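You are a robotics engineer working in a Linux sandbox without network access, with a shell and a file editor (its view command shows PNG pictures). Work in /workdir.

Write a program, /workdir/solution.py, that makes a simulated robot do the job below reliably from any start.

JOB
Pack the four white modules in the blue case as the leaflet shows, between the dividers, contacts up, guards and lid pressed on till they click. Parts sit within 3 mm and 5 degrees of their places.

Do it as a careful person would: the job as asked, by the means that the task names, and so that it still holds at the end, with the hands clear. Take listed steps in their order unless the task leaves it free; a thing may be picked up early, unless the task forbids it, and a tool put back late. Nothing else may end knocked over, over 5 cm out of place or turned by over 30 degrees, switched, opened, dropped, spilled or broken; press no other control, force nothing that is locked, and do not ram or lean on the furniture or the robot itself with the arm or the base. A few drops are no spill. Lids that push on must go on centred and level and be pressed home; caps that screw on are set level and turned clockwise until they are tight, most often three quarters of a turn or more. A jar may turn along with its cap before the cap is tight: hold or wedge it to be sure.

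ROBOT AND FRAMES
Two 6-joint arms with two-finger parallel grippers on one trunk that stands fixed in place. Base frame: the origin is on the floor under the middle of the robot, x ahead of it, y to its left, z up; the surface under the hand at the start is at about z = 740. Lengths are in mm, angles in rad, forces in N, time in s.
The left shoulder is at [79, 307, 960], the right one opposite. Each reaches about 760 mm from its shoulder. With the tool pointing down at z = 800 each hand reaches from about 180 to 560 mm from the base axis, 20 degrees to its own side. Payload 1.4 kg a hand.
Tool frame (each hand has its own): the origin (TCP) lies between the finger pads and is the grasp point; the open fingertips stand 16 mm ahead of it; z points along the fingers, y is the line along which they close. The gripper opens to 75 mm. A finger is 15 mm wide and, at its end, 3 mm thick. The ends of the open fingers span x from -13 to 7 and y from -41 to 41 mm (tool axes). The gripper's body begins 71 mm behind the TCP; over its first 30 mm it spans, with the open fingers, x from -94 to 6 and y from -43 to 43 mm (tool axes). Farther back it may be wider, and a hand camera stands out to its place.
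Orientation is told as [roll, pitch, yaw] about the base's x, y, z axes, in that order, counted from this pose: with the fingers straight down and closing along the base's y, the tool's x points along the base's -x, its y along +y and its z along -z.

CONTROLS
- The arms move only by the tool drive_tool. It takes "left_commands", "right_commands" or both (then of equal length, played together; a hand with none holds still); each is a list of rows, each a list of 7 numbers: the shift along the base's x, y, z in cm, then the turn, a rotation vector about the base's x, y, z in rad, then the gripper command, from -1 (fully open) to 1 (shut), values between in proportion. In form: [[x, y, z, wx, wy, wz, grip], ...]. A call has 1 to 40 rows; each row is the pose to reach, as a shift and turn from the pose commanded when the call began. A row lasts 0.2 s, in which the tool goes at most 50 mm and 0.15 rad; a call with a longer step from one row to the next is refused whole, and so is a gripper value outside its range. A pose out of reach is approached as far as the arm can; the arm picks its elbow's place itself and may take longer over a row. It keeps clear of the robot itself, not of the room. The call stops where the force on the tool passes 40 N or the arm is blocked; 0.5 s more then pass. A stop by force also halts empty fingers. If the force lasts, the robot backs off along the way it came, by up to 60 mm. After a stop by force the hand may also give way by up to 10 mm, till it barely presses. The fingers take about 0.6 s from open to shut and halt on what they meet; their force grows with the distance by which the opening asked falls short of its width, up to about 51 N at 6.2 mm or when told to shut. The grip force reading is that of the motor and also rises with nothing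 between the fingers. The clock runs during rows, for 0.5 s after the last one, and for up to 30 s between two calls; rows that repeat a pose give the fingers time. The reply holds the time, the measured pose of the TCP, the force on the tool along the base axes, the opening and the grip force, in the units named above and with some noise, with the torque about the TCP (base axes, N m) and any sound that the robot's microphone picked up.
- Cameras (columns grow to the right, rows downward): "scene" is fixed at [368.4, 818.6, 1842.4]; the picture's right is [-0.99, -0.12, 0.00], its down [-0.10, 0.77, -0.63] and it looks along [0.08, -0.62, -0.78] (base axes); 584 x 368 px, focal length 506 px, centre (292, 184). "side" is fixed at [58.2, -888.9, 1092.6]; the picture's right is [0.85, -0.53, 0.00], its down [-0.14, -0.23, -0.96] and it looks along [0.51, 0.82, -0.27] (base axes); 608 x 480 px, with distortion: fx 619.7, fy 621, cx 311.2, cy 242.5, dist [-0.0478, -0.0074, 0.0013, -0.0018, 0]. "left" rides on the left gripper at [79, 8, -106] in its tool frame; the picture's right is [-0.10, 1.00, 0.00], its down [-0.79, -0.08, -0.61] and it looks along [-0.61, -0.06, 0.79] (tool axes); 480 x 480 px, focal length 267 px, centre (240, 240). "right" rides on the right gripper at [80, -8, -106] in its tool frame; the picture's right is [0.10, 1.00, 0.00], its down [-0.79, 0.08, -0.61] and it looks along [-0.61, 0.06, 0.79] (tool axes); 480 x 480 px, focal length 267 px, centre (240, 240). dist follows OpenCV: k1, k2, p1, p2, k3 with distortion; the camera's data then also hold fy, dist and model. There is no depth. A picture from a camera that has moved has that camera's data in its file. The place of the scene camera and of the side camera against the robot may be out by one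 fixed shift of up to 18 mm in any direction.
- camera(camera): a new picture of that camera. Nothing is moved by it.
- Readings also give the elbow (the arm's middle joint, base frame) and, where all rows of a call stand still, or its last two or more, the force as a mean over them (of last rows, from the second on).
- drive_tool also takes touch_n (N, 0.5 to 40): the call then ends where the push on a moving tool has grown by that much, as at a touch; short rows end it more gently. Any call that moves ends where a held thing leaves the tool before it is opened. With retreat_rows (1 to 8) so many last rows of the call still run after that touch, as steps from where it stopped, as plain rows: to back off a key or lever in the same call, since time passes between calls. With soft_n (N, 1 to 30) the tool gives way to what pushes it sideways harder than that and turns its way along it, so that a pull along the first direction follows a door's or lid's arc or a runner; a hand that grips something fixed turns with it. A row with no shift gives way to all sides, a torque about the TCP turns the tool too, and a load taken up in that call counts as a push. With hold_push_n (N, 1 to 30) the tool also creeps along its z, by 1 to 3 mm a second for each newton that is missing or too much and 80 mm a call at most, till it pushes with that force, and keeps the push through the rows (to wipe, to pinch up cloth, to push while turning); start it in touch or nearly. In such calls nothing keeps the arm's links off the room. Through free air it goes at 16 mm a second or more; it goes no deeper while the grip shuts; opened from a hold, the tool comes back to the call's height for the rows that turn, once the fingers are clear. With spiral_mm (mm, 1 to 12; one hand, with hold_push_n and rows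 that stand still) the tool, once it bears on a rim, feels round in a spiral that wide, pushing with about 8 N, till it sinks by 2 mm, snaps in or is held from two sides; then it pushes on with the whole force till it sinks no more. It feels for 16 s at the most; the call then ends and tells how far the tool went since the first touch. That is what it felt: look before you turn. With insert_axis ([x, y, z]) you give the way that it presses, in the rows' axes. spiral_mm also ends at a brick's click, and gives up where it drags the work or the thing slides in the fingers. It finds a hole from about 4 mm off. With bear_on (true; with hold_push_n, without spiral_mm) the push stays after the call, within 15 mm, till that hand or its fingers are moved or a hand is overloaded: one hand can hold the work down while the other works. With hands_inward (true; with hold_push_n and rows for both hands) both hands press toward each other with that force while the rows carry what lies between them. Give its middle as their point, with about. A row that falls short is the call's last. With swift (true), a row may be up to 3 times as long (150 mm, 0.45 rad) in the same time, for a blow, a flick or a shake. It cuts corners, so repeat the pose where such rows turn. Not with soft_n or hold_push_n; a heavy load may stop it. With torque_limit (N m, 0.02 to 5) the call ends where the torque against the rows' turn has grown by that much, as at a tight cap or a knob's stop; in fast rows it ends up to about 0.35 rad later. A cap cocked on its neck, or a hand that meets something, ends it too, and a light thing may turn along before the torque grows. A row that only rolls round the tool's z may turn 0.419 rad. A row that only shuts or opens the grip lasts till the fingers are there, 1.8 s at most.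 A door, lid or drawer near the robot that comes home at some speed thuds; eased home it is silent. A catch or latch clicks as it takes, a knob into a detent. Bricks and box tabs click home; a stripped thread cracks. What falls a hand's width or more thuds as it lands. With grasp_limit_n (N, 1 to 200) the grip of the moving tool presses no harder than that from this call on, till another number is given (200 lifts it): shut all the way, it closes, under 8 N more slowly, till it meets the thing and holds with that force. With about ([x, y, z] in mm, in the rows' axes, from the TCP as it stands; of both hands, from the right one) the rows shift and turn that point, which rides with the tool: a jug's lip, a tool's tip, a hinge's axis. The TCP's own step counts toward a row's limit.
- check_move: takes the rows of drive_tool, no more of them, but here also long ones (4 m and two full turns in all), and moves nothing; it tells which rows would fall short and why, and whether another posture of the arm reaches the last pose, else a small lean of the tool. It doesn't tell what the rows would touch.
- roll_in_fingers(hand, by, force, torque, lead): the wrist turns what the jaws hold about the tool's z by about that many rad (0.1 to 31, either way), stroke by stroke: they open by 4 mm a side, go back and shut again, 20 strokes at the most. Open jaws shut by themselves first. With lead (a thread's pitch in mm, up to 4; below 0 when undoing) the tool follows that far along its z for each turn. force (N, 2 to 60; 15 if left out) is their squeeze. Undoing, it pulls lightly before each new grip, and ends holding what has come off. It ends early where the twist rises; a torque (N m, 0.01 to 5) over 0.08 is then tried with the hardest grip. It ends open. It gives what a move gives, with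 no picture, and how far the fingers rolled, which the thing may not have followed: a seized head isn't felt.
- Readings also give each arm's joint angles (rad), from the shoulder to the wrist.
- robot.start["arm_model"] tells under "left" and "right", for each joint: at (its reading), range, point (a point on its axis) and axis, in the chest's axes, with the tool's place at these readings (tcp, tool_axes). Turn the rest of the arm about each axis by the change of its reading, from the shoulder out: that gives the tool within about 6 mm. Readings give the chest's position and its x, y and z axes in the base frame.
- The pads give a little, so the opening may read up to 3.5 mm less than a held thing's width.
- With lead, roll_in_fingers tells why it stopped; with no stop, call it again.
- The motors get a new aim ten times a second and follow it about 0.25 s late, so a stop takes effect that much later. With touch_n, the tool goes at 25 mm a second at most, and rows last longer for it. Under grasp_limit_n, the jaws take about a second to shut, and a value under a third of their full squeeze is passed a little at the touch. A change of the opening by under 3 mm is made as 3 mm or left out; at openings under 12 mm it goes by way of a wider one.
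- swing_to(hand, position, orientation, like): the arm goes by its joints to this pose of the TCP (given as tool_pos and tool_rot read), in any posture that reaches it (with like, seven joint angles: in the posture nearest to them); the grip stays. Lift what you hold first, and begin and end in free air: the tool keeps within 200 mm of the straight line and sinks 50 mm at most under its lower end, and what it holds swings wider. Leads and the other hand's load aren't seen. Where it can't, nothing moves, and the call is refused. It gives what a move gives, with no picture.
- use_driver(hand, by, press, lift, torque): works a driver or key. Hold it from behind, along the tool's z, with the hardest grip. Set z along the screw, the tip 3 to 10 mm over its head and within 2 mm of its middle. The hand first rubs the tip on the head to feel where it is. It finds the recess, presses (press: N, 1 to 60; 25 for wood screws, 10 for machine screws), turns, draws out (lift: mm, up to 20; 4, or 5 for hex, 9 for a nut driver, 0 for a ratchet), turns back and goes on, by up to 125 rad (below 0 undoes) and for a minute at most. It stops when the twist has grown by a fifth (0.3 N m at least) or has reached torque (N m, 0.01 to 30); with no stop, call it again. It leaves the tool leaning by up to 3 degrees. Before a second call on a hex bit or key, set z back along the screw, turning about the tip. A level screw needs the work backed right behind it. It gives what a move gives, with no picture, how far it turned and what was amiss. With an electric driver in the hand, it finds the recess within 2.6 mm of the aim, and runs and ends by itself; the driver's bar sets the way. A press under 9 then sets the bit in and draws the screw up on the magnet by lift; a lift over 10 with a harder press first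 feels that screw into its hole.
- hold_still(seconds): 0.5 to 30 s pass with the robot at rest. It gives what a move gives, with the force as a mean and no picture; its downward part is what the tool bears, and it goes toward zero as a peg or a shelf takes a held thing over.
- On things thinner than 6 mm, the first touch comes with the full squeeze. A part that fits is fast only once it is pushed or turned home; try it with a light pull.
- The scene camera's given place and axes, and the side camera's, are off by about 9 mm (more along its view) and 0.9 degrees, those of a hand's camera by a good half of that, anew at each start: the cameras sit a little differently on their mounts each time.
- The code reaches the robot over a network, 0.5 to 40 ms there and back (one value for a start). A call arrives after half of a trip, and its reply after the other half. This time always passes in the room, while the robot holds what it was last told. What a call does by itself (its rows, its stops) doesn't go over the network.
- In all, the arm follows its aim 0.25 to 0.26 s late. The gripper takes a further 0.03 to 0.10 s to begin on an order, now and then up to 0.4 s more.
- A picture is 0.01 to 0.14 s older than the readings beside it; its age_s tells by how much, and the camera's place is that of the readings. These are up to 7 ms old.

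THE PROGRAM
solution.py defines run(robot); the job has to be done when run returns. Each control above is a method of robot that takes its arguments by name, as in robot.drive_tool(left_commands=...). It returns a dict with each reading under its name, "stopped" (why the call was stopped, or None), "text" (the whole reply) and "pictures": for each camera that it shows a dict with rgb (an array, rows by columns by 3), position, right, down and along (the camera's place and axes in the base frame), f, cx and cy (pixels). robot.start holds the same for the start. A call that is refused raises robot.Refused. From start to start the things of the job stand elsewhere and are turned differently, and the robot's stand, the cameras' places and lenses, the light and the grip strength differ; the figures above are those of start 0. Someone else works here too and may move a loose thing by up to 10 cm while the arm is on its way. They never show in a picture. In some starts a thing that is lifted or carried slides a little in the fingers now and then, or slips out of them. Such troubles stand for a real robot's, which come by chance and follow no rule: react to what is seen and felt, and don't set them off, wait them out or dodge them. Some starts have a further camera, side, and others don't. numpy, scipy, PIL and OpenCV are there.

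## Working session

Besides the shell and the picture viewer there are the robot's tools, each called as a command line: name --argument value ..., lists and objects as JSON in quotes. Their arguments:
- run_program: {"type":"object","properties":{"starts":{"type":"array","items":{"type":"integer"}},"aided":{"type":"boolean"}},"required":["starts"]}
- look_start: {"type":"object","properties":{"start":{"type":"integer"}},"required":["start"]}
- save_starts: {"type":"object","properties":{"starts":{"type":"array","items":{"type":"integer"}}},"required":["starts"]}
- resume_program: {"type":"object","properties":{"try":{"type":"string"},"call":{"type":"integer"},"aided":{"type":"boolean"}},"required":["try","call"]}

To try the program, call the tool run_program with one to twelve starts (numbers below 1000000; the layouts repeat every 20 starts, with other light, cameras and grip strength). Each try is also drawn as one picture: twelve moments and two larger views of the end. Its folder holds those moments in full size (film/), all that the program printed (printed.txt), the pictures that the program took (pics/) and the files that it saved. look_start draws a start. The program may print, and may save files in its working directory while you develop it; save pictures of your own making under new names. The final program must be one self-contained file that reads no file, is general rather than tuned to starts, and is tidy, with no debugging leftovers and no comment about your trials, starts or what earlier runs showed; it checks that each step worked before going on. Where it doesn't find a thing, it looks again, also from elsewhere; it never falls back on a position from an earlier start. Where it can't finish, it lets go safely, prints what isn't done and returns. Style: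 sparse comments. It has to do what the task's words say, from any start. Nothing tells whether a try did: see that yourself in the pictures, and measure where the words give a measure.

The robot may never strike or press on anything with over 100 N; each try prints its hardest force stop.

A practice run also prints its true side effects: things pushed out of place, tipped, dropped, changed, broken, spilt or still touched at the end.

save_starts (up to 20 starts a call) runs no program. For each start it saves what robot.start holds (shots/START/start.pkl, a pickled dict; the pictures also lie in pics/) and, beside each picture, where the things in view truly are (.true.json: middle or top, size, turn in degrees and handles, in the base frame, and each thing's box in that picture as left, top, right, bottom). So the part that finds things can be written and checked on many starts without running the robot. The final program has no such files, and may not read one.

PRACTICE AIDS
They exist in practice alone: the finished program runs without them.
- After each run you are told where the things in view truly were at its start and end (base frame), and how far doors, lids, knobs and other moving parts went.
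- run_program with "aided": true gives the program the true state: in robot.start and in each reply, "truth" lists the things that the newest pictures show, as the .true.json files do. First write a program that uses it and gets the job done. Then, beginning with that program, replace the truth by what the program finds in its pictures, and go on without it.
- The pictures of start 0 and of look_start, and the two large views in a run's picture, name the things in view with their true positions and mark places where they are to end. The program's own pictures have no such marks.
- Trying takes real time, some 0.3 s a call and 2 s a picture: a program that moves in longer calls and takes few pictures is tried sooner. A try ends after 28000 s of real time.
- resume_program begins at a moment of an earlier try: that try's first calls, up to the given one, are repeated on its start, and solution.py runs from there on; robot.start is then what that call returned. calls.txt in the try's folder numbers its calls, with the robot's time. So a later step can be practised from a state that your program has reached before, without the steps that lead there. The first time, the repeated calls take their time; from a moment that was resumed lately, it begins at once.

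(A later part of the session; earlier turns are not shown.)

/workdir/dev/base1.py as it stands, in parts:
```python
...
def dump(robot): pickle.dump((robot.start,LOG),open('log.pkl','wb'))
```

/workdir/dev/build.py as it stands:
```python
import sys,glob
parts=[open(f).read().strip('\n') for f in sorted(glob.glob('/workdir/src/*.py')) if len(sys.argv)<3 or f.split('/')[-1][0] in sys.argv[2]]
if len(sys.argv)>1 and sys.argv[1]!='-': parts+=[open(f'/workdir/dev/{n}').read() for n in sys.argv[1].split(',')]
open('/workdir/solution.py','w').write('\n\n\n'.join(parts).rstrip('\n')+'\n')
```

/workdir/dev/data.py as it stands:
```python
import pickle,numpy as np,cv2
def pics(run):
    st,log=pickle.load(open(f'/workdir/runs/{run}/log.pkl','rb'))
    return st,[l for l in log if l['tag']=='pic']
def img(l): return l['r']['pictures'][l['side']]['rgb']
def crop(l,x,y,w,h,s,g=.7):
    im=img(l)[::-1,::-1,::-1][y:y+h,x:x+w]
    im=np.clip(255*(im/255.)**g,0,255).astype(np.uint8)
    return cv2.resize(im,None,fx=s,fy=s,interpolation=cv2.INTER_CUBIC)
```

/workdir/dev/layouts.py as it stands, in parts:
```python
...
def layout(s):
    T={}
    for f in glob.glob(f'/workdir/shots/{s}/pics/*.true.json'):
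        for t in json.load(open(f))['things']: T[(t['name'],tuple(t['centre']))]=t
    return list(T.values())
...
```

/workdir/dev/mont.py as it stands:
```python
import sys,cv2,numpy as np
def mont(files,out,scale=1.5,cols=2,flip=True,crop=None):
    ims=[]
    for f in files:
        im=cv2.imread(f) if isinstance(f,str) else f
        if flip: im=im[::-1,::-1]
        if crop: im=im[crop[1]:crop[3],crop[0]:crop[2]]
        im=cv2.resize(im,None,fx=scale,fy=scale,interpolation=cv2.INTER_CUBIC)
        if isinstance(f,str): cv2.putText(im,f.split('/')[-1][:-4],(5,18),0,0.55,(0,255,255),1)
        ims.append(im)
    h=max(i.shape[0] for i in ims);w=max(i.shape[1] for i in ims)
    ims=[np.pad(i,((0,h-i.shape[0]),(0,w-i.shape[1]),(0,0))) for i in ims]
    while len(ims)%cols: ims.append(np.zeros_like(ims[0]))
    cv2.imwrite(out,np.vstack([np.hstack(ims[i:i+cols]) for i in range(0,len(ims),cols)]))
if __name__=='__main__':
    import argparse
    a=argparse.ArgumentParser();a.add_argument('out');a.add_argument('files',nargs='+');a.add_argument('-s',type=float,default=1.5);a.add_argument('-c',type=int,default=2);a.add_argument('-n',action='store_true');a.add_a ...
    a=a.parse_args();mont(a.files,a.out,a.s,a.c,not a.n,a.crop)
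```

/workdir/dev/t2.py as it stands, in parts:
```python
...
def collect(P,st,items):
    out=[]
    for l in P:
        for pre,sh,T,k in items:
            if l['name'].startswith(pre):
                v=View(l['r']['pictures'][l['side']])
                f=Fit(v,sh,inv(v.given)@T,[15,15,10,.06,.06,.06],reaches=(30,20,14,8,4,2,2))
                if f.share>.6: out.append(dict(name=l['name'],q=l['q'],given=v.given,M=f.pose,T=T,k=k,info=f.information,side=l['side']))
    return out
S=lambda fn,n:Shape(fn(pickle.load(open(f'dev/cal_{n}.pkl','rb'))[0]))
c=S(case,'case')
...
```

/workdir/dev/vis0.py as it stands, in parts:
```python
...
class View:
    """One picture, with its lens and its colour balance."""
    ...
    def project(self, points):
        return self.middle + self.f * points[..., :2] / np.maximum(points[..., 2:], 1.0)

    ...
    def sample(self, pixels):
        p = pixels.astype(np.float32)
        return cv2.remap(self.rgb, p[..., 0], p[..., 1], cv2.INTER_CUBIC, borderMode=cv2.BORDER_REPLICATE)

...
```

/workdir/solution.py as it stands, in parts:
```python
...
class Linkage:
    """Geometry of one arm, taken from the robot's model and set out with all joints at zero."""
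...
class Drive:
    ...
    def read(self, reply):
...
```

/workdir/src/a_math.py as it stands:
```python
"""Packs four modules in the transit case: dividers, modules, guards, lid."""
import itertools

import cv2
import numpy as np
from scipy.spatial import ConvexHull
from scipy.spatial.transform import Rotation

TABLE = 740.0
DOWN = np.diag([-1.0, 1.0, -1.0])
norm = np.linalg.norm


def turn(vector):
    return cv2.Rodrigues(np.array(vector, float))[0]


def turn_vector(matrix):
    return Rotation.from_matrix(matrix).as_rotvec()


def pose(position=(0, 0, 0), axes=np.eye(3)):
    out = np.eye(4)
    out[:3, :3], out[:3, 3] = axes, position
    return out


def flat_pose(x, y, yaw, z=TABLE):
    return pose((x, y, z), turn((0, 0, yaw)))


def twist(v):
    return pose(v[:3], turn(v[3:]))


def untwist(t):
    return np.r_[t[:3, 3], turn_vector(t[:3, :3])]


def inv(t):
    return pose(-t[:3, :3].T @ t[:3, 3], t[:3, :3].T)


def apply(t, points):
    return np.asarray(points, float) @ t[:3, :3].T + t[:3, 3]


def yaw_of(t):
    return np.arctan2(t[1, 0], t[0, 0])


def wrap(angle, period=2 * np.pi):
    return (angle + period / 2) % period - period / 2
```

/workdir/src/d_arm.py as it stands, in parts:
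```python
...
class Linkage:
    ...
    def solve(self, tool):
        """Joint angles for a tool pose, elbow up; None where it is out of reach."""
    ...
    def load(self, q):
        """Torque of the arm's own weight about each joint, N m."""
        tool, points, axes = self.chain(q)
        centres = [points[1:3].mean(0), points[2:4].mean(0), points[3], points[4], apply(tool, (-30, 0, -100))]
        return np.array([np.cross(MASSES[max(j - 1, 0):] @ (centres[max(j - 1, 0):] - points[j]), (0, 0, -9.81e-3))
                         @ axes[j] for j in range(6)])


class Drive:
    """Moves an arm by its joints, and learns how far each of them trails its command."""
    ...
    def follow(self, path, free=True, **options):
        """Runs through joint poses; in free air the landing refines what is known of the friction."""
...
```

View /workdir/view/a.png

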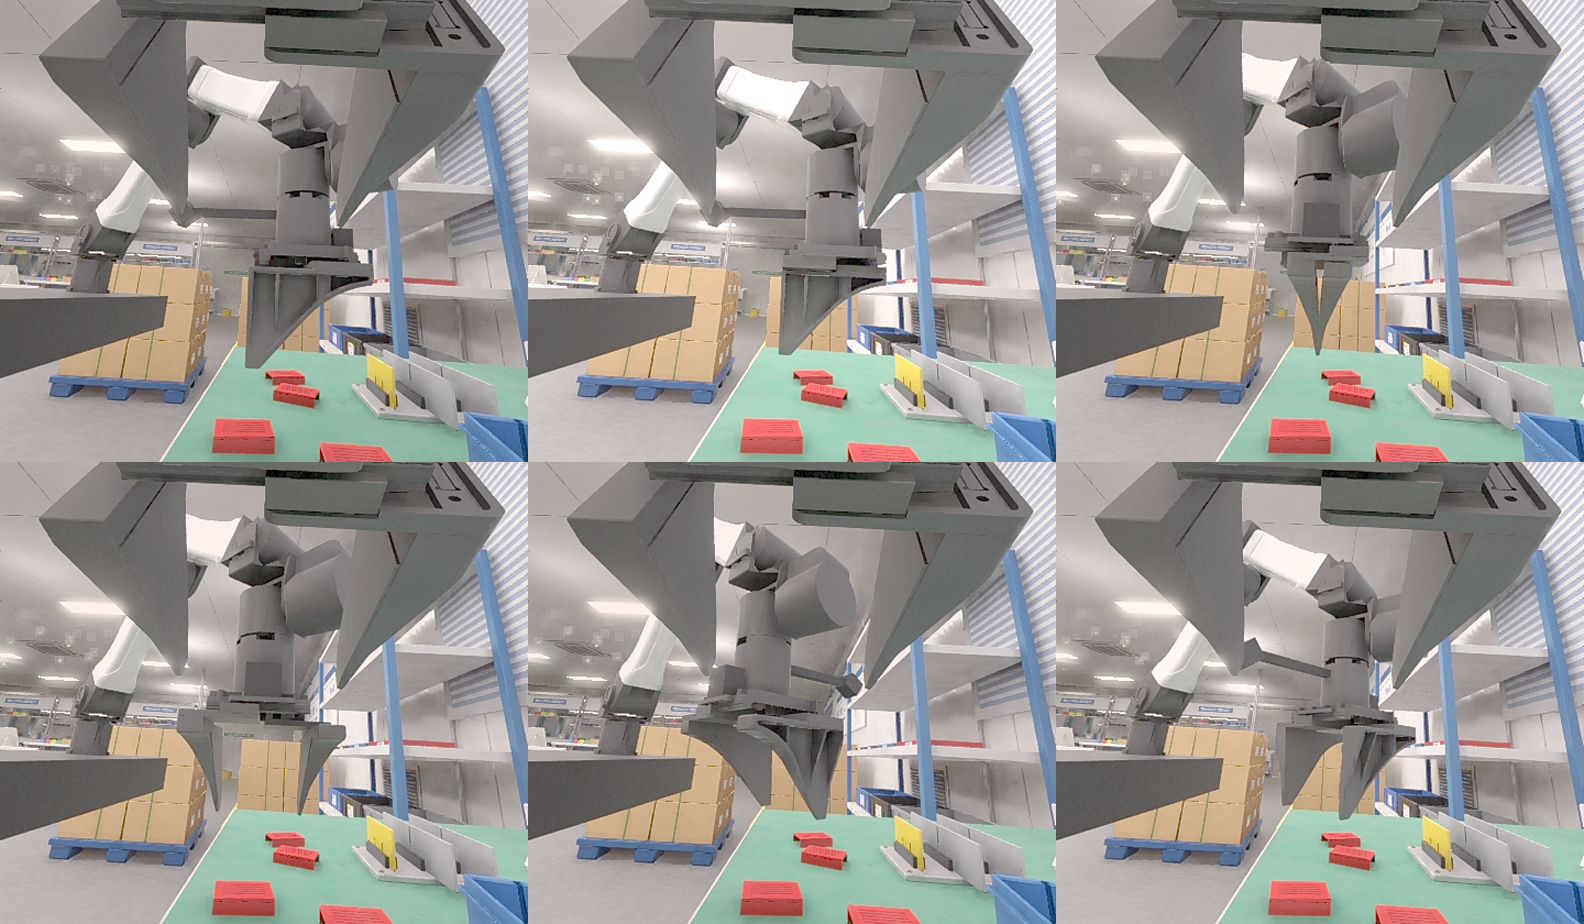

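```bash
cd /workdir; python3 - <<'E'
import sys;sys.path.insert(0,'dev')
from geo import *
st,L=pics('011_start2')
ims=[]
for k,ax in((1,0),(3,1),(2,1)):
    l=L[k];v=View(l['r']['pictures']['right']);r=l['reply']
    T=pose(r['left_tool_pos'],Rotation.from_euler('xyz',r['left_tool_rot']).as_matrix()@DOWN)
    M=inv(v.given)@T
    s=3.;u,w=np.meshgrid(np.arange(-130,130,1/s),np.arange(-150,50,1/s))
    P=np.zeros(u.shape+(3,));P[...,ax]=-u if ax==0 else u;P[...,2]=w
    im=v.sample(v.project(apply(M,P)));im=np.clip(255*(np.maximum(im,0)/255)**.5,0,255).astype(np.uint8)[:,:,::-1].copy()
    for a in range(-120,130,20):
        cv2.line(im,(int((a+130)*s),0),(int((a+130)*s),600),(0,255,255),1);cv2.putText(im,str(a),(int((a+130)*s),590),0,.4,(255,0,0))
    for a in range(-140,50,20):
        cv2.line(im,(0,int((a+150)*s)),(780,int((a+150)*s)),(0,255,255),1);cv2.putText(im,str(a),(0,int((a+150)*s)),0,.4,(255,0,0))
    ims.append(im if k==1 else im[:,180:620])
cv2.imwrite('view/a.png',np.hstack(ims))
E
```

```text
(no output)
```

View /workdir/view/a.png

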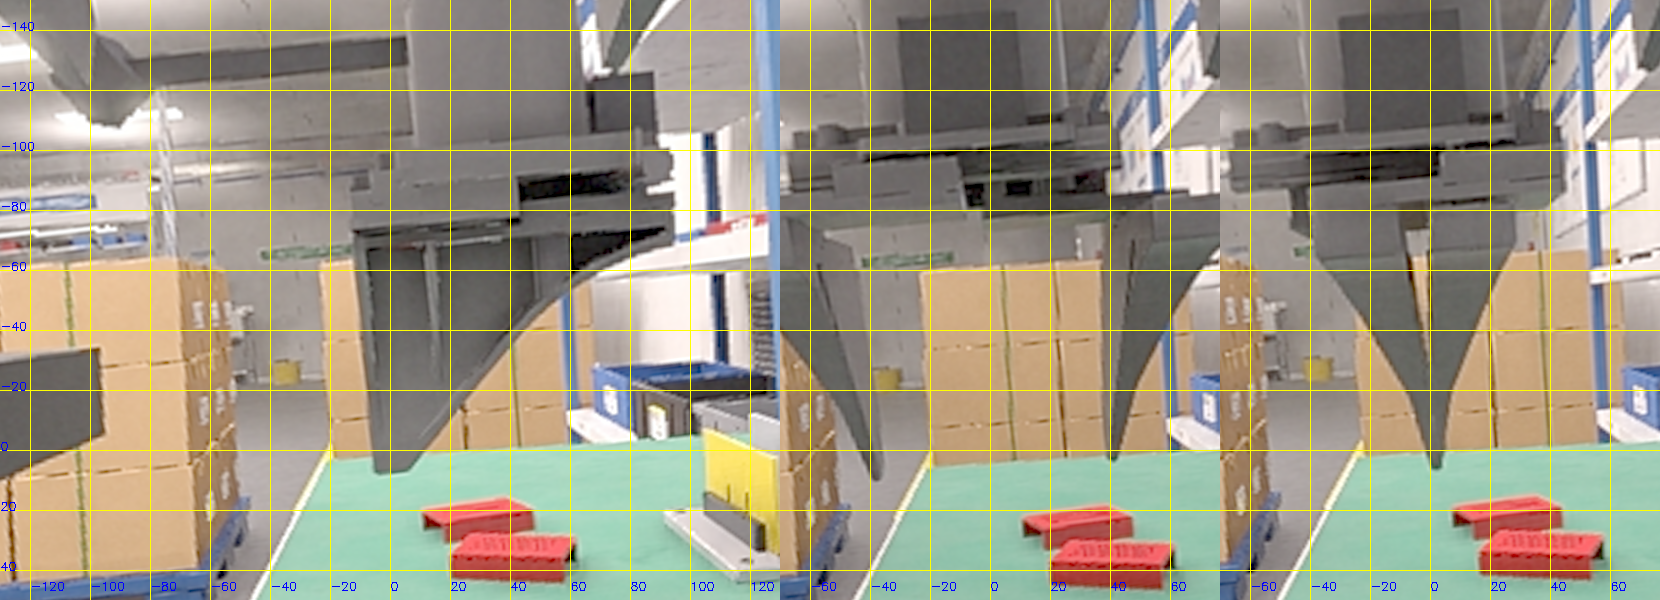

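```bash
cd /workdir; python3 - <<'E'
import sys;sys.path.insert(0,'dev')
from geo import *
from layouts import layout
for n in('case','module','guard','lid','rack'):
    d=pickle.load(open(f'dev/cal_{n}.pkl','rb'));p=d[0] if isinstance(d,(tuple,list)) else d
    print(n,{k:round(float(v),2) for k,v in p.items()})
ims=[]
for s in (0,6,11,16,9,13):
    st=pickle.load(open(f'shots/{s}/start.pkl','rb'));v=View(st['pictures']['scene'])
    X,Y=np.meshgrid(np.arange(1000,50,-3.),np.arange(700,-900,-3.),indexing='ij')
    im=v.sample(v.project(apply(inv(v.given),np.dstack([X,Y,0*X+740])))).clip(0,255).astype(np.uint8)[:,:,::-1].copy()
    for x in range(100,1000,100): cv2.line(im,(0,(1000-x)//3),(30,(1000-x)//3),(0,255,255));cv2.putText(im,str(x),(32,(1000-x)//3+4),0,.35,(0,255,255))
    cv2.putText(im,str(s),(480,20),0,.6,(0,255,255));ims.append(im)
mont(ims,'view/a.png',1,3,False)
E
```

```text
case {'L': 105.96, 'W': 53.4, 'FL': 110.0, 'FW': 57.5, 'H': 46.82, 'ix': 97.52, 'iy': 50.39, 'gx': 103.03, 'c': 0.06, 'g0': 12.43, 'g1': 16.39, 'f0': 34.6, 'f1': 36.02, 'fl': 3.0, 'lx': 50.01, 'l0': 8.65, 'l1': 25.42}
module {'L': 47.0, 'T': 16.2, 'H': 63.83, 'c': 1.34, 'dx': 10.09, 'cx': 2.35, 'y0': -3.37, 'y1': 11.4, 'ch': 0.21}
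guard {'L': 28.0, 'W': 19.3, 'H': 12.91, 't': 11.72, 'LL': 27.73, 'w': 15.99, 'W2': 19.05, 'sx': 19.98, 'dy': 4.83, 'sy': 1.13}
lid {'L': 109.5, 'W': 57.03, 'H': 40.38, 'hx': 34.43, 'hy': 7.66, 'h0': 54.66, 'h1': 66.99, 'c': 2.92, 'p0': 25.94, 'p1': 35.47, 'py': 7.47, 'a0': 44.89, 'a1': 99.49, 'ay': 23.66}
rack {'s': 2.11, 'L': 102.01, 'T': 1.56, 'H': 44.63, 'h': 21.1, 's0': 12.52, 's1': 16.55, 'CL': 49.63, 'ch': 22.19, 'bx': 59.98, 'b0': -69.92, 'b1': 69.93, 'bh': 5.18, 'rx': 39.27, 'r0': 2.04, 'r1': 7.88, 'rh': 19.78}
```

View /workdir/view/a.png

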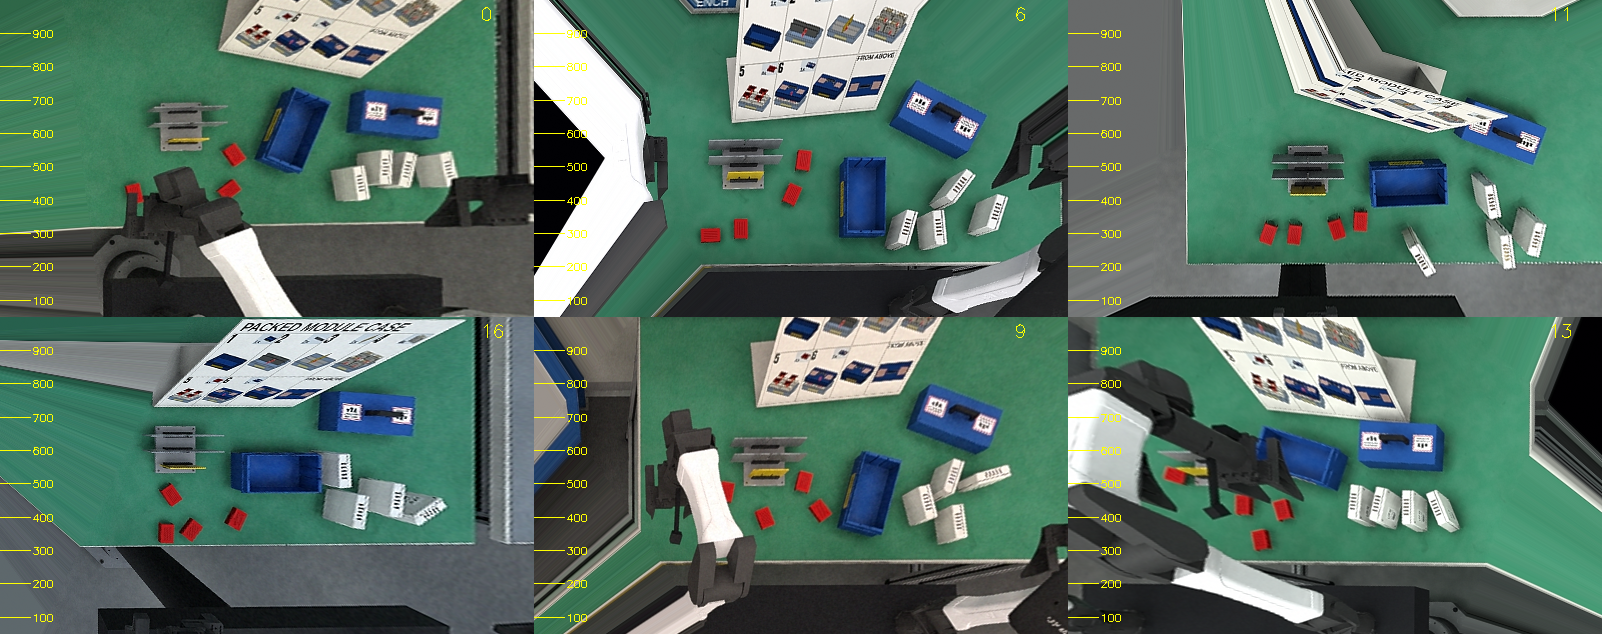

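```bash
cd /workdir; cat > dev/x2.py <<'E'
import pickle
def tool(p,yaw=0,lean=0): return pose(p,turn((0,0,yaw))@turn((0,-lean,0))@DOWN)
def go(A,t,n=1):
    q=A.linkage.solve(t)
    if q is None: print('no',t[:3,3]);return
    A.follow(np.linspace(A.q,q,n+1)[1:]);return True
def run(robot):
    R=Drive(robot,'right');out=[]
    for p,yaw,ln in(((560,-200,960),0.1,.8),((610,-130,900),0.15,1.0),((610,-220,900),0.0,1.0),((630,-280,990),0.0,1.0),((630,-160,990),0.1,1.0),((620,-60,900),0.3,1.0)):
        if go(R,tool(p,yaw,ln),3): robot.camera(camera='right')
E
python3 dev/build.py x2.py ad; python3 - <<'E'
import sys;sys.path.insert(0,'/workdir/dev')
from layouts import layout
for s in range(20): print(s,[(t['yaw']) for t in layout(s) if t['name']=='transit case'],[int(t['yaw']) for t in layout(s) if t['name']=='white module'],[int(t['yaw']) for t in layout(s) if t['name']=='contact guard'],[int(t['yaw']) for t in layout(s) if t['name']=='case lid'])
E
```

```text
0 [-23.0] [10, -2, -12, 14] [35, 127, -29, 12] [-97]
1 [-152.0] [7, 3, -6, 26] [-27, -115, 10, -11] [-93]
2 [-102.0] [10, 7, -168, -1] [1, 7, -20, 19] [-92]
3 [91.0] [9, -2, 14, 8] [135, 8, 160, 35] [-106]
4 [-10.0] [36, -2, 4, -19] [3, -6, 21, -28] [-90]
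5 [50.0] [9, -22, 17, 11] [-1, -8, 21, -46] [-91]
6 [179.0] [-16, 5, -37, -18] [-7, 156, 0, 91] [-118]
7 [-105.0] [23, -10, 10, 39] [-9, 25, 1, 6] [-91]
8 [-103.0] [-22, -8, 3, -11] [19, -16, -171, 28] [-89]
9 [165.0] [14, 7, -19, -75] [-15, 37, 21, -10] [-111]
10 [-90.0] [18, -8, 9, 13] [-3, -28, -22, -46] [-85]
11 [-88.0] [32, 10, 7, -13] [-3, 19, -8, -20] [-111]
12 [-42.0] [-10, 11, -8, 78] [-16, -5, 0, 6] [-92]
13 [-107.0] [-5, -12, 0, 23] [17, 12, 0, -105] [-92]
14 [-86.0] [0, -23, 3, 2] [9, 4, -26, -176] [-107]
15 [-75.0] [31, -7, 7, 172] [8, -30, -22, -141] [-89]
16 [-90.0] [3, -8, -6, 124] [-29, -38, -2, 35] [-94]
17 [-100.0] [15, -33, -1, 6] [33, 0, 2, -173] [-99]
18 [-161.0] [-2, -35, -7, -24] [-34, 26, -4, 168] [-97]
19 [-83.0] [-33, -1, -10, 14] [11, 15, 7, 8] [-80]
```

run_program --starts '[9]' --aided true

```text
start 9: the program ran to its end; ended at 12 s after 12 calls; force stops 0; side effects: none; picture: runs/012_start9/film.png
truly, at the start (base frame, mm): transit case middle [439.0, -264.0, 764.0], turned 165.0 degrees; long divider middle [545.0, 30.0, 771.0], turned -90.0 degrees; long divider middle [590.0, 30.0, 771.0], turned -90.0 degrees; cross divider middle [500.0, 30.0, 771.0], turned -90.0 degrees; white module middle [403.0, -403.0, 772.0], turned 14.0 degrees; white module middle [349.0, -491.0, 772.0], turned 7.0 degrees; white module middle [475.0, -476.0, 772.0], turned -19.0 degrees; white module middle [478.0, -586.0, 772.0], turned -75.0 degrees; contact guard middle [484.0, -85.0, 746.0], turned -15.0 degrees; contact guard middle [400.0, -133.0, 746.0], turned 37.0 degrees; contact guard middle [379.0, 29.0, 746.0], turned 21.0 degrees; contact guard middle [456.0, 142.0, 746.0], turned -10.0 degrees; case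 lid middle [658.0, -514.0, 773.0], turned -111.0 degrees
truly, at the end (base frame, mm): transit case middle [439.0, -264.0, 764.0], turned 165.0 degrees; long divider middle [545.0, 30.0, 771.0], turned -90.0 degrees; long divider middle [590.0, 30.0, 771.0], turned -90.0 degrees; cross divider middle [500.0, 30.0, 771.0], turned -90.0 degrees; white module middle [403.0, -403.0, 772.0], turned 14.0 degrees; white module middle [349.0, -491.0, 772.0], turned 7.0 degrees; white module middle [475.0, -476.0, 772.0], turned -19.0 degrees; white module middle [478.0, -586.0, 772.0], turned -75.0 degrees; contact guard middle [484.0, -85.0, 746.0], turned -15.0 degrees; contact guard middle [400.0, -133.0, 746.0], turned 37.0 degrees; contact guard middle [379.0, 29.0, 746.0], turned 21.0 degrees; contact guard middle [456.0, 142.0, 746.0], turned -10.0 degrees; case lid middle [658.0, -514.0, 773.0], turned -111.0 degrees; leaflet middle [821.0, -151.0, 873.0], turned -85.0 degrees
```

```bash
cd /workdir; python3 dev/mont.py view/a.png runs/012_start9/pics/*_right.png -s 1.1 -c 3; ls runs/012_start9/pics
```

```text
000_left.json
000_left.png
000_right.json
000_right.png
000_scene.json
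000_scene.png
000_side.json
000_side.png
002_right.json
002_right.png
005_right.json
005_right.png
007_right.json
007_right.png
009_right.json
009_right.png
011_right.json
011_right.png
014_right.json
014_right.png
```

```bash
cd /workdir; python3 dev/mont.py view/a.png runs/012_start9/pics/00[57]_right.png runs/012_start9/pics/009_right.png runs/012_start9/pics/011_right.png -s 1.7 -c 2 --crop 0 120 480 480
```

```text
(no output)
```

View /workdir/view/a.png

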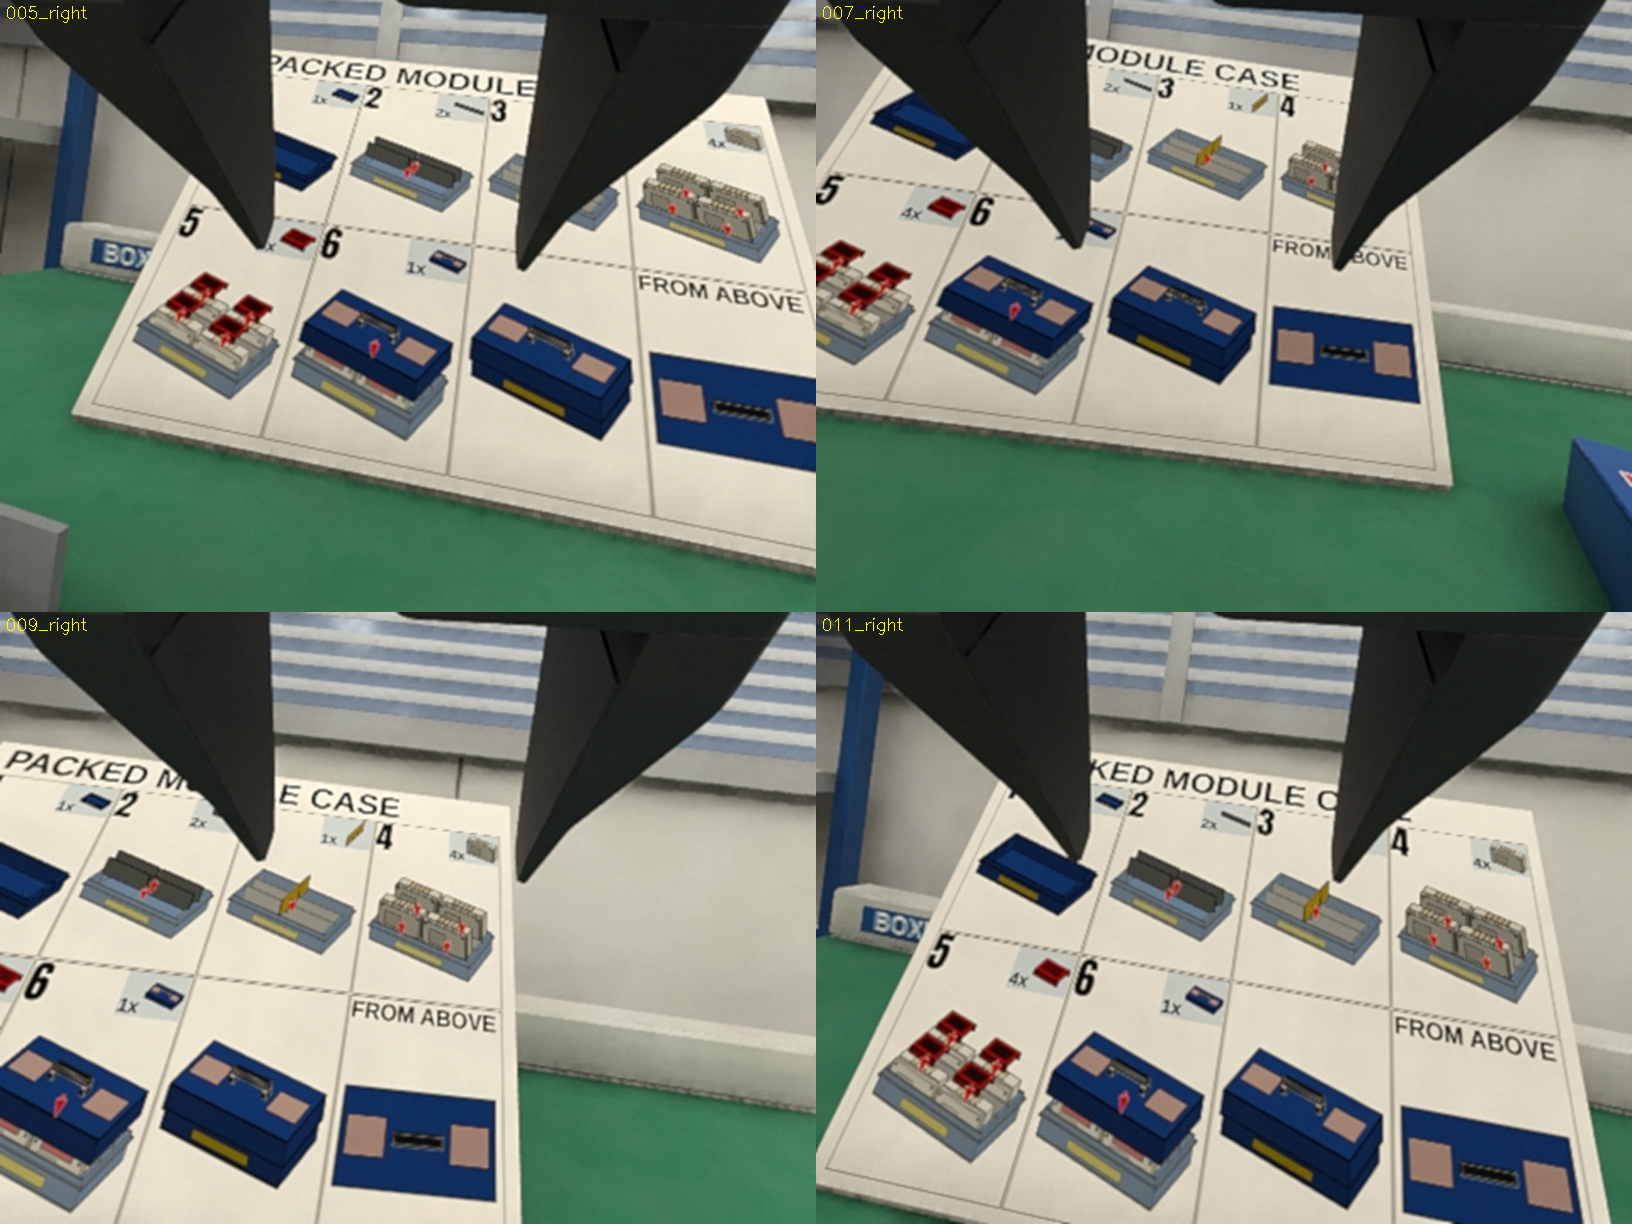

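```bash
cd /workdir; cat > dev/x2.py <<'E'
import pickle
def tool(p,yaw=0,lean=0): return pose(p,turn((0,0,yaw))@turn((0,-lean,0))@DOWN)
S=(('right',(270,-170,970),0.0,.05),('right',(350,-200,1030),0.0,.4),('right',(340,-500,1030),-.2,.4),('right',(260,-500,970),-.15,.05),('left',(270,170,970),0,.05),('left',(350,130,1030),-.1,.4))
def run(robot):
    A={s:Drive(robot,s) for s in('left','right')};out=[]
    for s,p,yaw,ln in S:
        a=A[s];a.follow([a.linkage.solve(tool(p,yaw,ln))]);out.append(dict(side=s,q=a.q,slack=a.slack,width=a.width,pic=robot.camera(camera=s)['pictures'][s]))
    pickle.dump((robot.start,out),open('survey.pkl','wb'))
E
python3 dev/build.py x2.py ad; python3 - <<'E'
exec(open('/workdir/solution.py').read())
st=pickle.load(open('/workdir/shots/3/start.pkl','rb'))
for s,p,yaw,ln in S: print(Linkage(st,s).solve(tool(p,yaw,ln)))
for s in range(20):
    st=pickle.load(open(f'/workdir/shots/{s}/start.pkl','rb'));print(np.round(st['left_tool_pos']),np.round(st['right_tool_pos']),end='; ')
E
```

```text
[0.48617656 0.01047404 1.84636411 1.24054017 1.59415116 0.48566014]
[ 0.35939837 -0.04261148  1.67190147  1.13543919  1.70819095  0.33315824]
[-0.65080396  0.10697858  1.51572615  1.15525607  1.40030618 -0.41938643]
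[-0.71738317  0.14138368  1.70500393  1.25302938  1.54393294 -0.56681656]
[0.4873569  0.00970368 1.84744682 1.2402554  1.59420332 0.48683965]
[0.56288121 0.07624211 1.54970461 1.15398302 1.74557094 0.43084856]
[298. 404. 964.] [ 317. -235. 1023.]; [291. 416. 963.] [ 226. -507. 1029.]; [318.  93. 966.] [ 342. -195.  965.]; [302. 390. 964.] [ 318. -234. 1018.]; [322.  92. 966.] [ 248. -482.  964.]; [298. 398. 964.] [ 322. -226.  996.]; [316. 346. 964.] [ 315. -440. 1010.]; [306. 386. 964.] [ 342. -296.  966.]; [293. 414. 964.] [ 325. -223. 1008.]; [316. 347. 964.] [ 157. -537.  992.]; [318. 108. 966.] [ 288. -167. 1025.]; [269. -22. 967.] [ 262. -294. 1021.]; [293. 410. 965.] [ 278. -184. 1016.]; [319. 100. 965.] [ 345. -190.  965.]; [292. 414. 996.] [ 308. -246.  964.]; [270. -36. 969.] [ 267. -290.  965.]; [ 293.  418. 1011.] [ 303. -253. 1025.]; [272.  16. 967.] [ 297. -259.  965.]; [294. 414. 993.] [ 218. -499. 1027.]; [289. 415. 957.] [ 332. -211.  965.]; 
```

```bash
cd /workdir; sed -i 's/for s,p,yaw,ln in S:/for s,p,yaw,ln in S[:3:-1]+S[:4]:/' dev/x2.py; python3 dev/build.py x2.py ad
```

```text
(no output)
```

run_program --starts '[0,4,6,9,11,13,15,16]' --aided true

```text
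start 0: the program ran to its end; ended at 12 s after 12 calls; force stops 0; side effects: none; picture: runs/013_start0/film.png
truly, at the start (base frame, mm): transit case middle [572.0, -127.0, 764.0], turned -23.0 degrees; long divider middle [595.0, 180.0, 771.0], turned -90.0 degrees; long divider middle [640.0, 180.0, 771.0], turned -90.0 degrees; cross divider middle [550.0, 180.0, 771.0], turned -90.0 degrees; white module middle [418.0, -283.0, 772.0], turned 10.0 degrees; white module middle [461.0, -351.0, 772.0], turned -2.0 degrees; white module middle [453.0, -411.0, 772.0], turned -12.0 degrees; white module middle [453.0, -525.0, 772.0], turned 14.0 degrees; contact guard middle [510.0, 27.0, 746.0], turned 35.0 degrees; contact guard middle [407.0, 44.0, 746.0], turned 127.0 degrees; contact guard middle [370.0, 199.0, 746.0], turned -29.0 degrees; contact guard middle [401.0, 320.0, 746.0], turned 12.0 degrees; case lid middle [612.0, -422.0, 773.0], turned -97.0 degrees
truly, at the end (base frame, mm): transit case middle [572.0, -127.0, 764.0], turned -23.0 degrees; long divider middle [595.0, 180.0, 771.0], turned -90.0 degrees; long divider middle [640.0, 180.0, 771.0], turned -90.0 degrees; cross divider middle [550.0, 180.0, 771.0], turned -90.0 degrees; white module middle [418.0, -283.0, 772.0], turned 10.0 degrees; white module middle [461.0, -351.0, 772.0], turned -2.0 degrees; white module middle [453.0, -411.0, 772.0], turned -12.0 degrees; white module middle [453.0, -525.0, 772.0], turned 14.0 degrees; contact guard middle [510.0, 27.0, 746.0], turned 35.0 degrees; contact guard middle [407.0, 44.0, 746.0], turned 127.0 degrees; contact guard middle [370.0, 199.0, 746.0], turned -29.0 degrees; contact guard middle [401.0,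 320.0, 746.0], turned 12.0 degrees; case lid middle [612.0, -422.0, 773.0], turned -97.0 degrees

start 4: the program ran to its end; ended at 12 s after 12 calls; force stops 0; side effects: none; picture: runs/013_start4/film.png
truly, at the start (base frame, mm): transit case middle [572.0, -44.0, 764.0], turned -10.0 degrees; long divider middle [595.0, 230.0, 771.0], turned -90.0 degrees; long divider middle [640.0, 230.0, 771.0], turned -90.0 degrees; cross divider middle [550.0, 230.0, 771.0], turned -90.0 degrees; white module middle [492.0, -210.0, 772.0], turned 36.0 degrees; white module middle [465.0, -291.0, 772.0], turned -2.0 degrees; white module middle [483.0, -342.0, 772.0], turned 4.0 degrees; white module middle [537.0, -478.0, 772.0], turned -19.0 degrees; contact guard middle [387.0, 67.0, 746.0], turned 3.0 degrees; contact guard middle [402.0, 205.0, 746.0], turned -6.0 degrees; contact guard middle [404.0, 274.0, 746.0], turned 21.0 degrees; contact guard middle [385.0, 348.0, 746.0], turned -28.0 degrees; case lid middle [612.0, -278.0, 773.0], turned -90.0 degrees
truly, at the end (base frame, mm): transit case middle [572.0, -44.0, 764.0], turned -10.0 degrees; long divider middle [595.0, 230.0, 771.0], turned -90.0 degrees; long divider middle [640.0, 230.0, 771.0], turned -90.0 degrees; cross divider middle [550.0, 230.0, 771.0], turned -90.0 degrees; white module middle [492.0, -210.0, 772.0], turned 36.0 degrees; white module middle [465.0, -291.0, 772.0], turned -2.0 degrees; white module middle [483.0, -342.0, 772.0], turned 4.0 degrees; white module middle [537.0, -478.0, 772.0], turned -19.0 degrees; contact guard middle [387.0, 67.0, 746.0], turned 3.0 degrees; contact guard middle [402.0, 205.0, 746.0], turned -6.0 degrees; contact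 guard middle [404.0, 274.0, 746.0], turned 21.0 degrees; contact guard middle [385.0, 348.0, 746.0], turned -28.0 degrees; case lid middle [612.0, -278.0, 773.0], turned -90.0 degrees

start 6: the program ran to its end; ended at 12 s after 12 calls; force stops 0; side effects: none; picture: runs/013_start6/film.png
truly, at the start (base frame, mm): transit case middle [385.0, -256.0, 764.0], turned 179.0 degrees; long divider middle [495.0, 80.0, 771.0], turned -90.0 degrees; long divider middle [540.0, 80.0, 771.0], turned -90.0 degrees; cross divider middle [450.0, 80.0, 771.0], turned -90.0 degrees; white module middle [289.0, -359.0, 772.0], turned -16.0 degrees; white module middle [288.0, -445.0, 772.0], turned 5.0 degrees; white module middle [401.0, -502.0, 772.0], turned -37.0 degrees; white module middle [328.0, -600.0, 772.0], turned -18.0 degrees; contact guard middle [504.0, -96.0, 746.0], turned -7.0 degrees; contact guard middle [405.0, -61.0, 746.0], turned 156.0 degrees; contact guard middle [307.0, 88.0, 746.0], turned 0.0 degrees; contact guard middle [289.0, 177.0, 746.0], turned 91.0 degrees; case lid middle [607.0, -472.0, 773.0], turned -118.0 degrees
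truly, at the end (base frame, mm): transit case middle [385.0, -256.0, 764.0], turned 179.0 degrees; long divider middle [495.0, 80.0, 771.0], turned -90.0 degrees; long divider middle [540.0, 80.0, 771.0], turned -90.0 degrees; cross divider middle [450.0, 80.0, 771.0], turned -90.0 degrees; white module middle [289.0, -359.0, 772.0], turned -16.0 degrees; white module middle [288.0, -445.0, 772.0], turned 5.0 degrees; white module middle [401.0, -502.0, 772.0], turned -37.0 degrees; white module middle [328.0, -600.0, 772.0], turned -18.0 degrees; contact guard middle [504.0, -96.0, 746.0], turned -7.0 degrees; contact guard middle [405.0, -61.0, 746.0], turned 156.0 degrees; contact guard middle [307.0, 88.0, 746.0], turned 0.0 degrees; contact guard middle [289.0, 177.0, 746.0], turned 91.0 degrees; case lid middle [607.0, -472.0, 773.0], turned -118.0 degrees

start 9: the program ran to its end; ended at 12 s after 12 calls; force stops 0; side effects: none; picture: runs/013_start9/film.png
truly, at the start (base frame, mm): transit case middle [439.0, -264.0, 764.0], turned 165.0 degrees; long divider middle [545.0, 30.0, 771.0], turned -90.0 degrees; long divider middle [590.0, 30.0, 771.0], turned -90.0 degrees; cross divider middle [500.0, 30.0, 771.0], turned -90.0 degrees; white module middle [403.0, -403.0, 772.0], turned 14.0 degrees; white module middle [349.0, -491.0, 772.0], turned 7.0 degrees; white module middle [475.0, -476.0, 772.0], turned -19.0 degrees; white module middle [478.0, -586.0, 772.0], turned -75.0 degrees; contact guard middle [484.0, -85.0, 746.0], turned -15.0 degrees; contact guard middle [400.0, -133.0, 746.0], turned 37.0 degrees; contact guard middle [379.0, 29.0, 746.0], turned 21.0 degrees; contact guard middle [456.0, 142.0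, 746.0], turned -10.0 degrees; case lid middle [658.0, -514.0, 773.0], turned -111.0 degrees
truly, at the end (base frame, mm): transit case middle [439.0, -264.0, 764.0], turned 165.0 degrees; long divider middle [545.0, 30.0, 771.0], turned -90.0 degrees; long divider middle [590.0, 30.0, 771.0], turned -90.0 degrees; cross divider middle [500.0, 30.0, 771.0], turned -90.0 degrees; white module middle [403.0, -403.0, 772.0], turned 14.0 degrees; white module middle [349.0, -491.0, 772.0], turned 7.0 degrees; white module middle [475.0, -476.0, 772.0], turned -19.0 degrees; white module middle [478.0, -586.0, 772.0], turned -75.0 degrees; contact guard middle [484.0, -85.0, 746.0], turned -15.0 degrees; contact guard middle [400.0, -133.0, 746.0], turned 37.0 degrees; contact guard middle [379.0, 29.0, 746.0], turned 21.0 degrees; contact guard middle [456.0, 142.0, 746.0], turned -10.0 degrees; case lid middle [658.0, -514.0, 773.0], turned -111.0 degrees

start 11: the program ran to its end; ended at 11 s after 12 calls; force stops 0; side effects: none; picture: runs/013_start11/film.png
truly, at the start (base frame, mm): transit case middle [465.0, -310.0, 764.0], turned -88.0 degrees; long divider middle [495.0, -20.0, 771.0], turned -90.0 degrees; long divider middle [540.0, -20.0, 771.0], turned -90.0 degrees; cross divider middle [450.0, -20.0, 771.0], turned -90.0 degrees; white module middle [271.0, -339.0, 772.0], turned 32.0 degrees; white module middle [435.0, -534.0, 772.0], turned 10.0 degrees; white module middle [294.0, -576.0, 772.0], turned 7.0 degrees; white module middle [328.0, -657.0, 772.0], turned -13.0 degrees; contact guard middle [341.0, -176.0, 746.0], turned -3.0 degrees; contact guard middle [318.0, -105.0, 746.0], turned 19.0 degrees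; contact guard middle [303.0, 21.0, 746.0], turned -8.0 degrees; contact guard middle [304.0, 98.0, 746.0], turned -20.0 degrees; case lid middle [615.0, -581.0, 773.0], turned -111.0 degrees
truly, at the end (base frame, mm): transit case middle [465.0, -310.0, 764.0], turned -88.0 degrees; long divider middle [495.0, -20.0, 771.0], turned -90.0 degrees; long divider middle [540.0, -20.0, 771.0], turned -90.0 degrees; cross divider middle [450.0, -20.0, 771.0], turned -90.0 degrees; white module middle [271.0, -339.0, 772.0], turned 32.0 degrees; white module middle [435.0, -534.0, 772.0], turned 10.0 degrees; white module middle [294.0, -576.0, 772.0], turned 7.0 degrees; white module middle [328.0, -657.0, 772.0], turned -13.0 degrees; contact guard middle [341.0, -176.0, 746.0], turned -3.0 degrees; contact guard middle [318.0, -105.0, 746.0], turned 19.0 degrees; contact guard middle [303.0, 21.0, 746.0], turned -8.0 degrees; contact guard middle [304.0, 98.0, 746.0], turned -20.0 degrees; case lid middle [615.0, -581.0, 773.0], turned -111.0 degrees

start 13: the program ran to its end; ended at 11 s after 12 calls; force stops 0; side effects: none; picture: runs/013_start13/film.png
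truly, at the start (base frame, mm): transit case middle [545.0, -39.0, 764.0], turned -107.0 degrees; long divider middle [545.0, 230.0, 771.0], turned -90.0 degrees; long divider middle [590.0, 230.0, 771.0], turned -90.0 degrees; cross divider middle [500.0, 230.0, 771.0], turned -90.0 degrees; white module middle [406.0, -229.0, 772.0], turned -5.0 degrees; white module middle [401.0, -294.0, 772.0], turned -12.0 degrees; white module middle [393.0, -376.0, 772.0], turned 0.0 degrees; white module middle [393.0, -459.0, 772.0], turned 23.0 degrees; contact guard middle [403.0, 29.0, 746.0], turned 17.0 degrees; contact guard middle [313.0, 92.0, 746.0], turned 12.0 degrees; contact guard middle [416.0, 144.0, 746.0], turned 0.0 degrees; contact guard middle [501.0, 343.0, 746.0], turned -105.0 degrees; case lid middle [587.0, -329.0, 773.0], turned -92.0 degrees
truly, at the end (base frame, mm): transit case middle [545.0, -39.0, 764.0], turned -107.0 degrees; long divider middle [545.0, 230.0, 771.0], turned -90.0 degrees; long divider middle [590.0, 230.0, 771.0], turned -90.0 degrees; cross divider middle [500.0, 230.0, 771.0], turned -90.0 degrees; white module middle [406.0, -229.0, 772.0], turned -5.0 degrees; white module middle [401.0, -294.0, 772.0], turned -12.0 degrees; white module middle [393.0, -376.0, 772.0], turned 0.0 degrees; white module middle [393.0, -459.0, 772.0], turned 23.0 degrees; contact guard middle [403.0, 29.0, 746.0], turned 17.0 degrees; contact guard middle [313.0, 92.0, 746.0], turned 12.0 degrees; contact guard middle [416.0, 144.0, 746.0], turned 0.0 degrees; contact guard middle [501.0, 343.0, 746.0], turned -105.0 degrees; case lid middle [587.0, -329.0, 773.0], turned -92.0 degrees

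start 15: the program ran to its end; ended at 11 s after 12 calls; force stops 0; side effects: none; picture: runs/013_start15/film.png
truly, at the start (base frame, mm): transit case middle [462.0, -311.0, 764.0], turned -75.0 degrees; long divider middle [495.0, -20.0, 771.0], turned -90.0 degrees; long divider middle [540.0, -20.0, 771.0], turned -90.0 degrees; cross divider middle [450.0, -20.0, 771.0], turned -90.0 degrees; white module middle [284.0, -401.0, 772.0], turned 31.0 degrees; white module middle [268.0, -521.0, 772.0], turned -7.0 degrees; white module middle [388.0, -617.0, 772.0], turned 7.0 degrees; white module middle [363.0, -688.0, 772.0], turned 172.0 degrees; contact guard middle [307.0, -201.0, 746.0], turned 8.0 degrees; contact guard middle [334.0, -81.0, 746.0], turned -30.0 degrees; contact guard middle [342.0, 3.0, 746.0], turned -22.0 degrees; contact guard middle [440.0, 122.0, 746.0], turned -141.0 degrees; case lid middle [559.0, -593.0, 773.0], turned -89.0 degrees
truly, at the end (base frame, mm): transit case middle [462.0, -311.0, 764.0], turned -75.0 degrees; long divider middle [495.0, -20.0, 771.0], turned -90.0 degrees; long divider middle [540.0, -20.0, 771.0], turned -90.0 degrees; cross divider middle [450.0, -20.0, 771.0], turned -90.0 degrees; white module middle [284.0, -401.0, 772.0], turned 31.0 degrees; white module middle [268.0, -521.0, 772.0], turned -7.0 degrees; white module middle [388.0, -617.0, 772.0], turned 7.0 degrees; white module middle [363.0, -688.0, 772.0], turned 172.0 degrees; contact guard middle [307.0, -201.0, 746.0], turned 8.0 degrees; contact guard middle [334.0, -81.0, 746.0], turned -30.0 degrees; contact guard middle [342.0, 3.0, 746.0], turned -22.0 degrees; contact guard middle [440.0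, 122.0, 746.0], turned -141.0 degrees; case lid middle [559.0, -593.0, 773.0], turned -89.0 degrees

start 16: the program ran to its end; ended at 11 s after 12 calls; force stops 0; side effects: none; picture: runs/013_start16/film.png
truly, at the start (base frame, mm): transit case middle [532.0, -99.0, 764.0], turned -90.0 degrees; long divider middle [595.0, 180.0, 771.0], turned -90.0 degrees; long divider middle [640.0, 180.0, 771.0], turned -90.0 degrees; cross divider middle [550.0, 180.0, 771.0], turned -90.0 degrees; white module middle [543.0, -248.0, 772.0], turned 3.0 degrees; white module middle [429.0, -293.0, 772.0], turned -8.0 degrees; white module middle [460.0, -396.0, 772.0], turned -6.0 degrees; white module middle [429.0, -485.0, 772.0], turned 124.0 degrees; contact guard middle [387.0, -2.0, 746.0], turned -29.0 degrees; contact guard middle [356.0, 134.0, 746.0], turned -38.0 degrees; contact guard middle [347.0, 209.0, 746.0], turned -2.0 degrees; contact guard middle [461.0, 195.0, 746.0], turned 35.0 degrees; case lid middle [700.0, -373.0, 773.0], turned -94.0 degrees
truly, at the end (base frame, mm): transit case middle [532.0, -99.0, 764.0], turned -90.0 degrees; long divider middle [595.0, 180.0, 771.0], turned -90.0 degrees; long divider middle [640.0, 180.0, 771.0], turned -90.0 degrees; cross divider middle [550.0, 180.0, 771.0], turned -90.0 degrees; white module middle [543.0, -248.0, 772.0], turned 3.0 degrees; white module middle [429.0, -293.0, 772.0], turned -8.0 degrees; white module middle [460.0, -396.0, 772.0], turned -6.0 degrees; white module middle [429.0, -485.0, 772.0], turned 124.0 degrees; contact guard middle [387.0, -2.0, 746.0], turned -29.0 degrees; contact guard middle [356.0, 134.0, 746.0], turned -38.0 degrees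; contact guard middle [347.0, 209.0, 746.0], turned -2.0 degrees; contact guard middle [461.0, 195.0, 746.0], turned 35.0 degrees; case lid middle [700.0, -373.0, 773.0], turned -94.0 degrees
```

```bash
cd /workdir; ls -la --time-style=full-iso runs/013_start*/survey.pkl | cut -c40-; python3 dev/mont.py view/a.png $(ls runs/013_start6/pics/* | grep png | grep -v 000_) $(ls runs/013_start16/pics/* | grep png | grep -v 000_) -s .8 -c 4
```

```text
2-30 04:16:16.484451919 +0000 runs/013_start0/survey.pkl
2-30 04:15:45.376450607 +0000 runs/013_start11/survey.pkl
2-30 04:16:12.096451734 +0000 runs/013_start13/survey.pkl
2-30 04:16:13.336451786 +0000 runs/013_start15/survey.pkl
2-30 04:16:13.676451801 +0000 runs/013_start16/survey.pkl
2-30 04:15:44.476450569 +0000 runs/013_start4/survey.pkl
2-30 04:15:44.604450574 +0000 runs/013_start6/survey.pkl
2-30 04:15:45.280450603 +0000 runs/013_start9/survey.pkl
```

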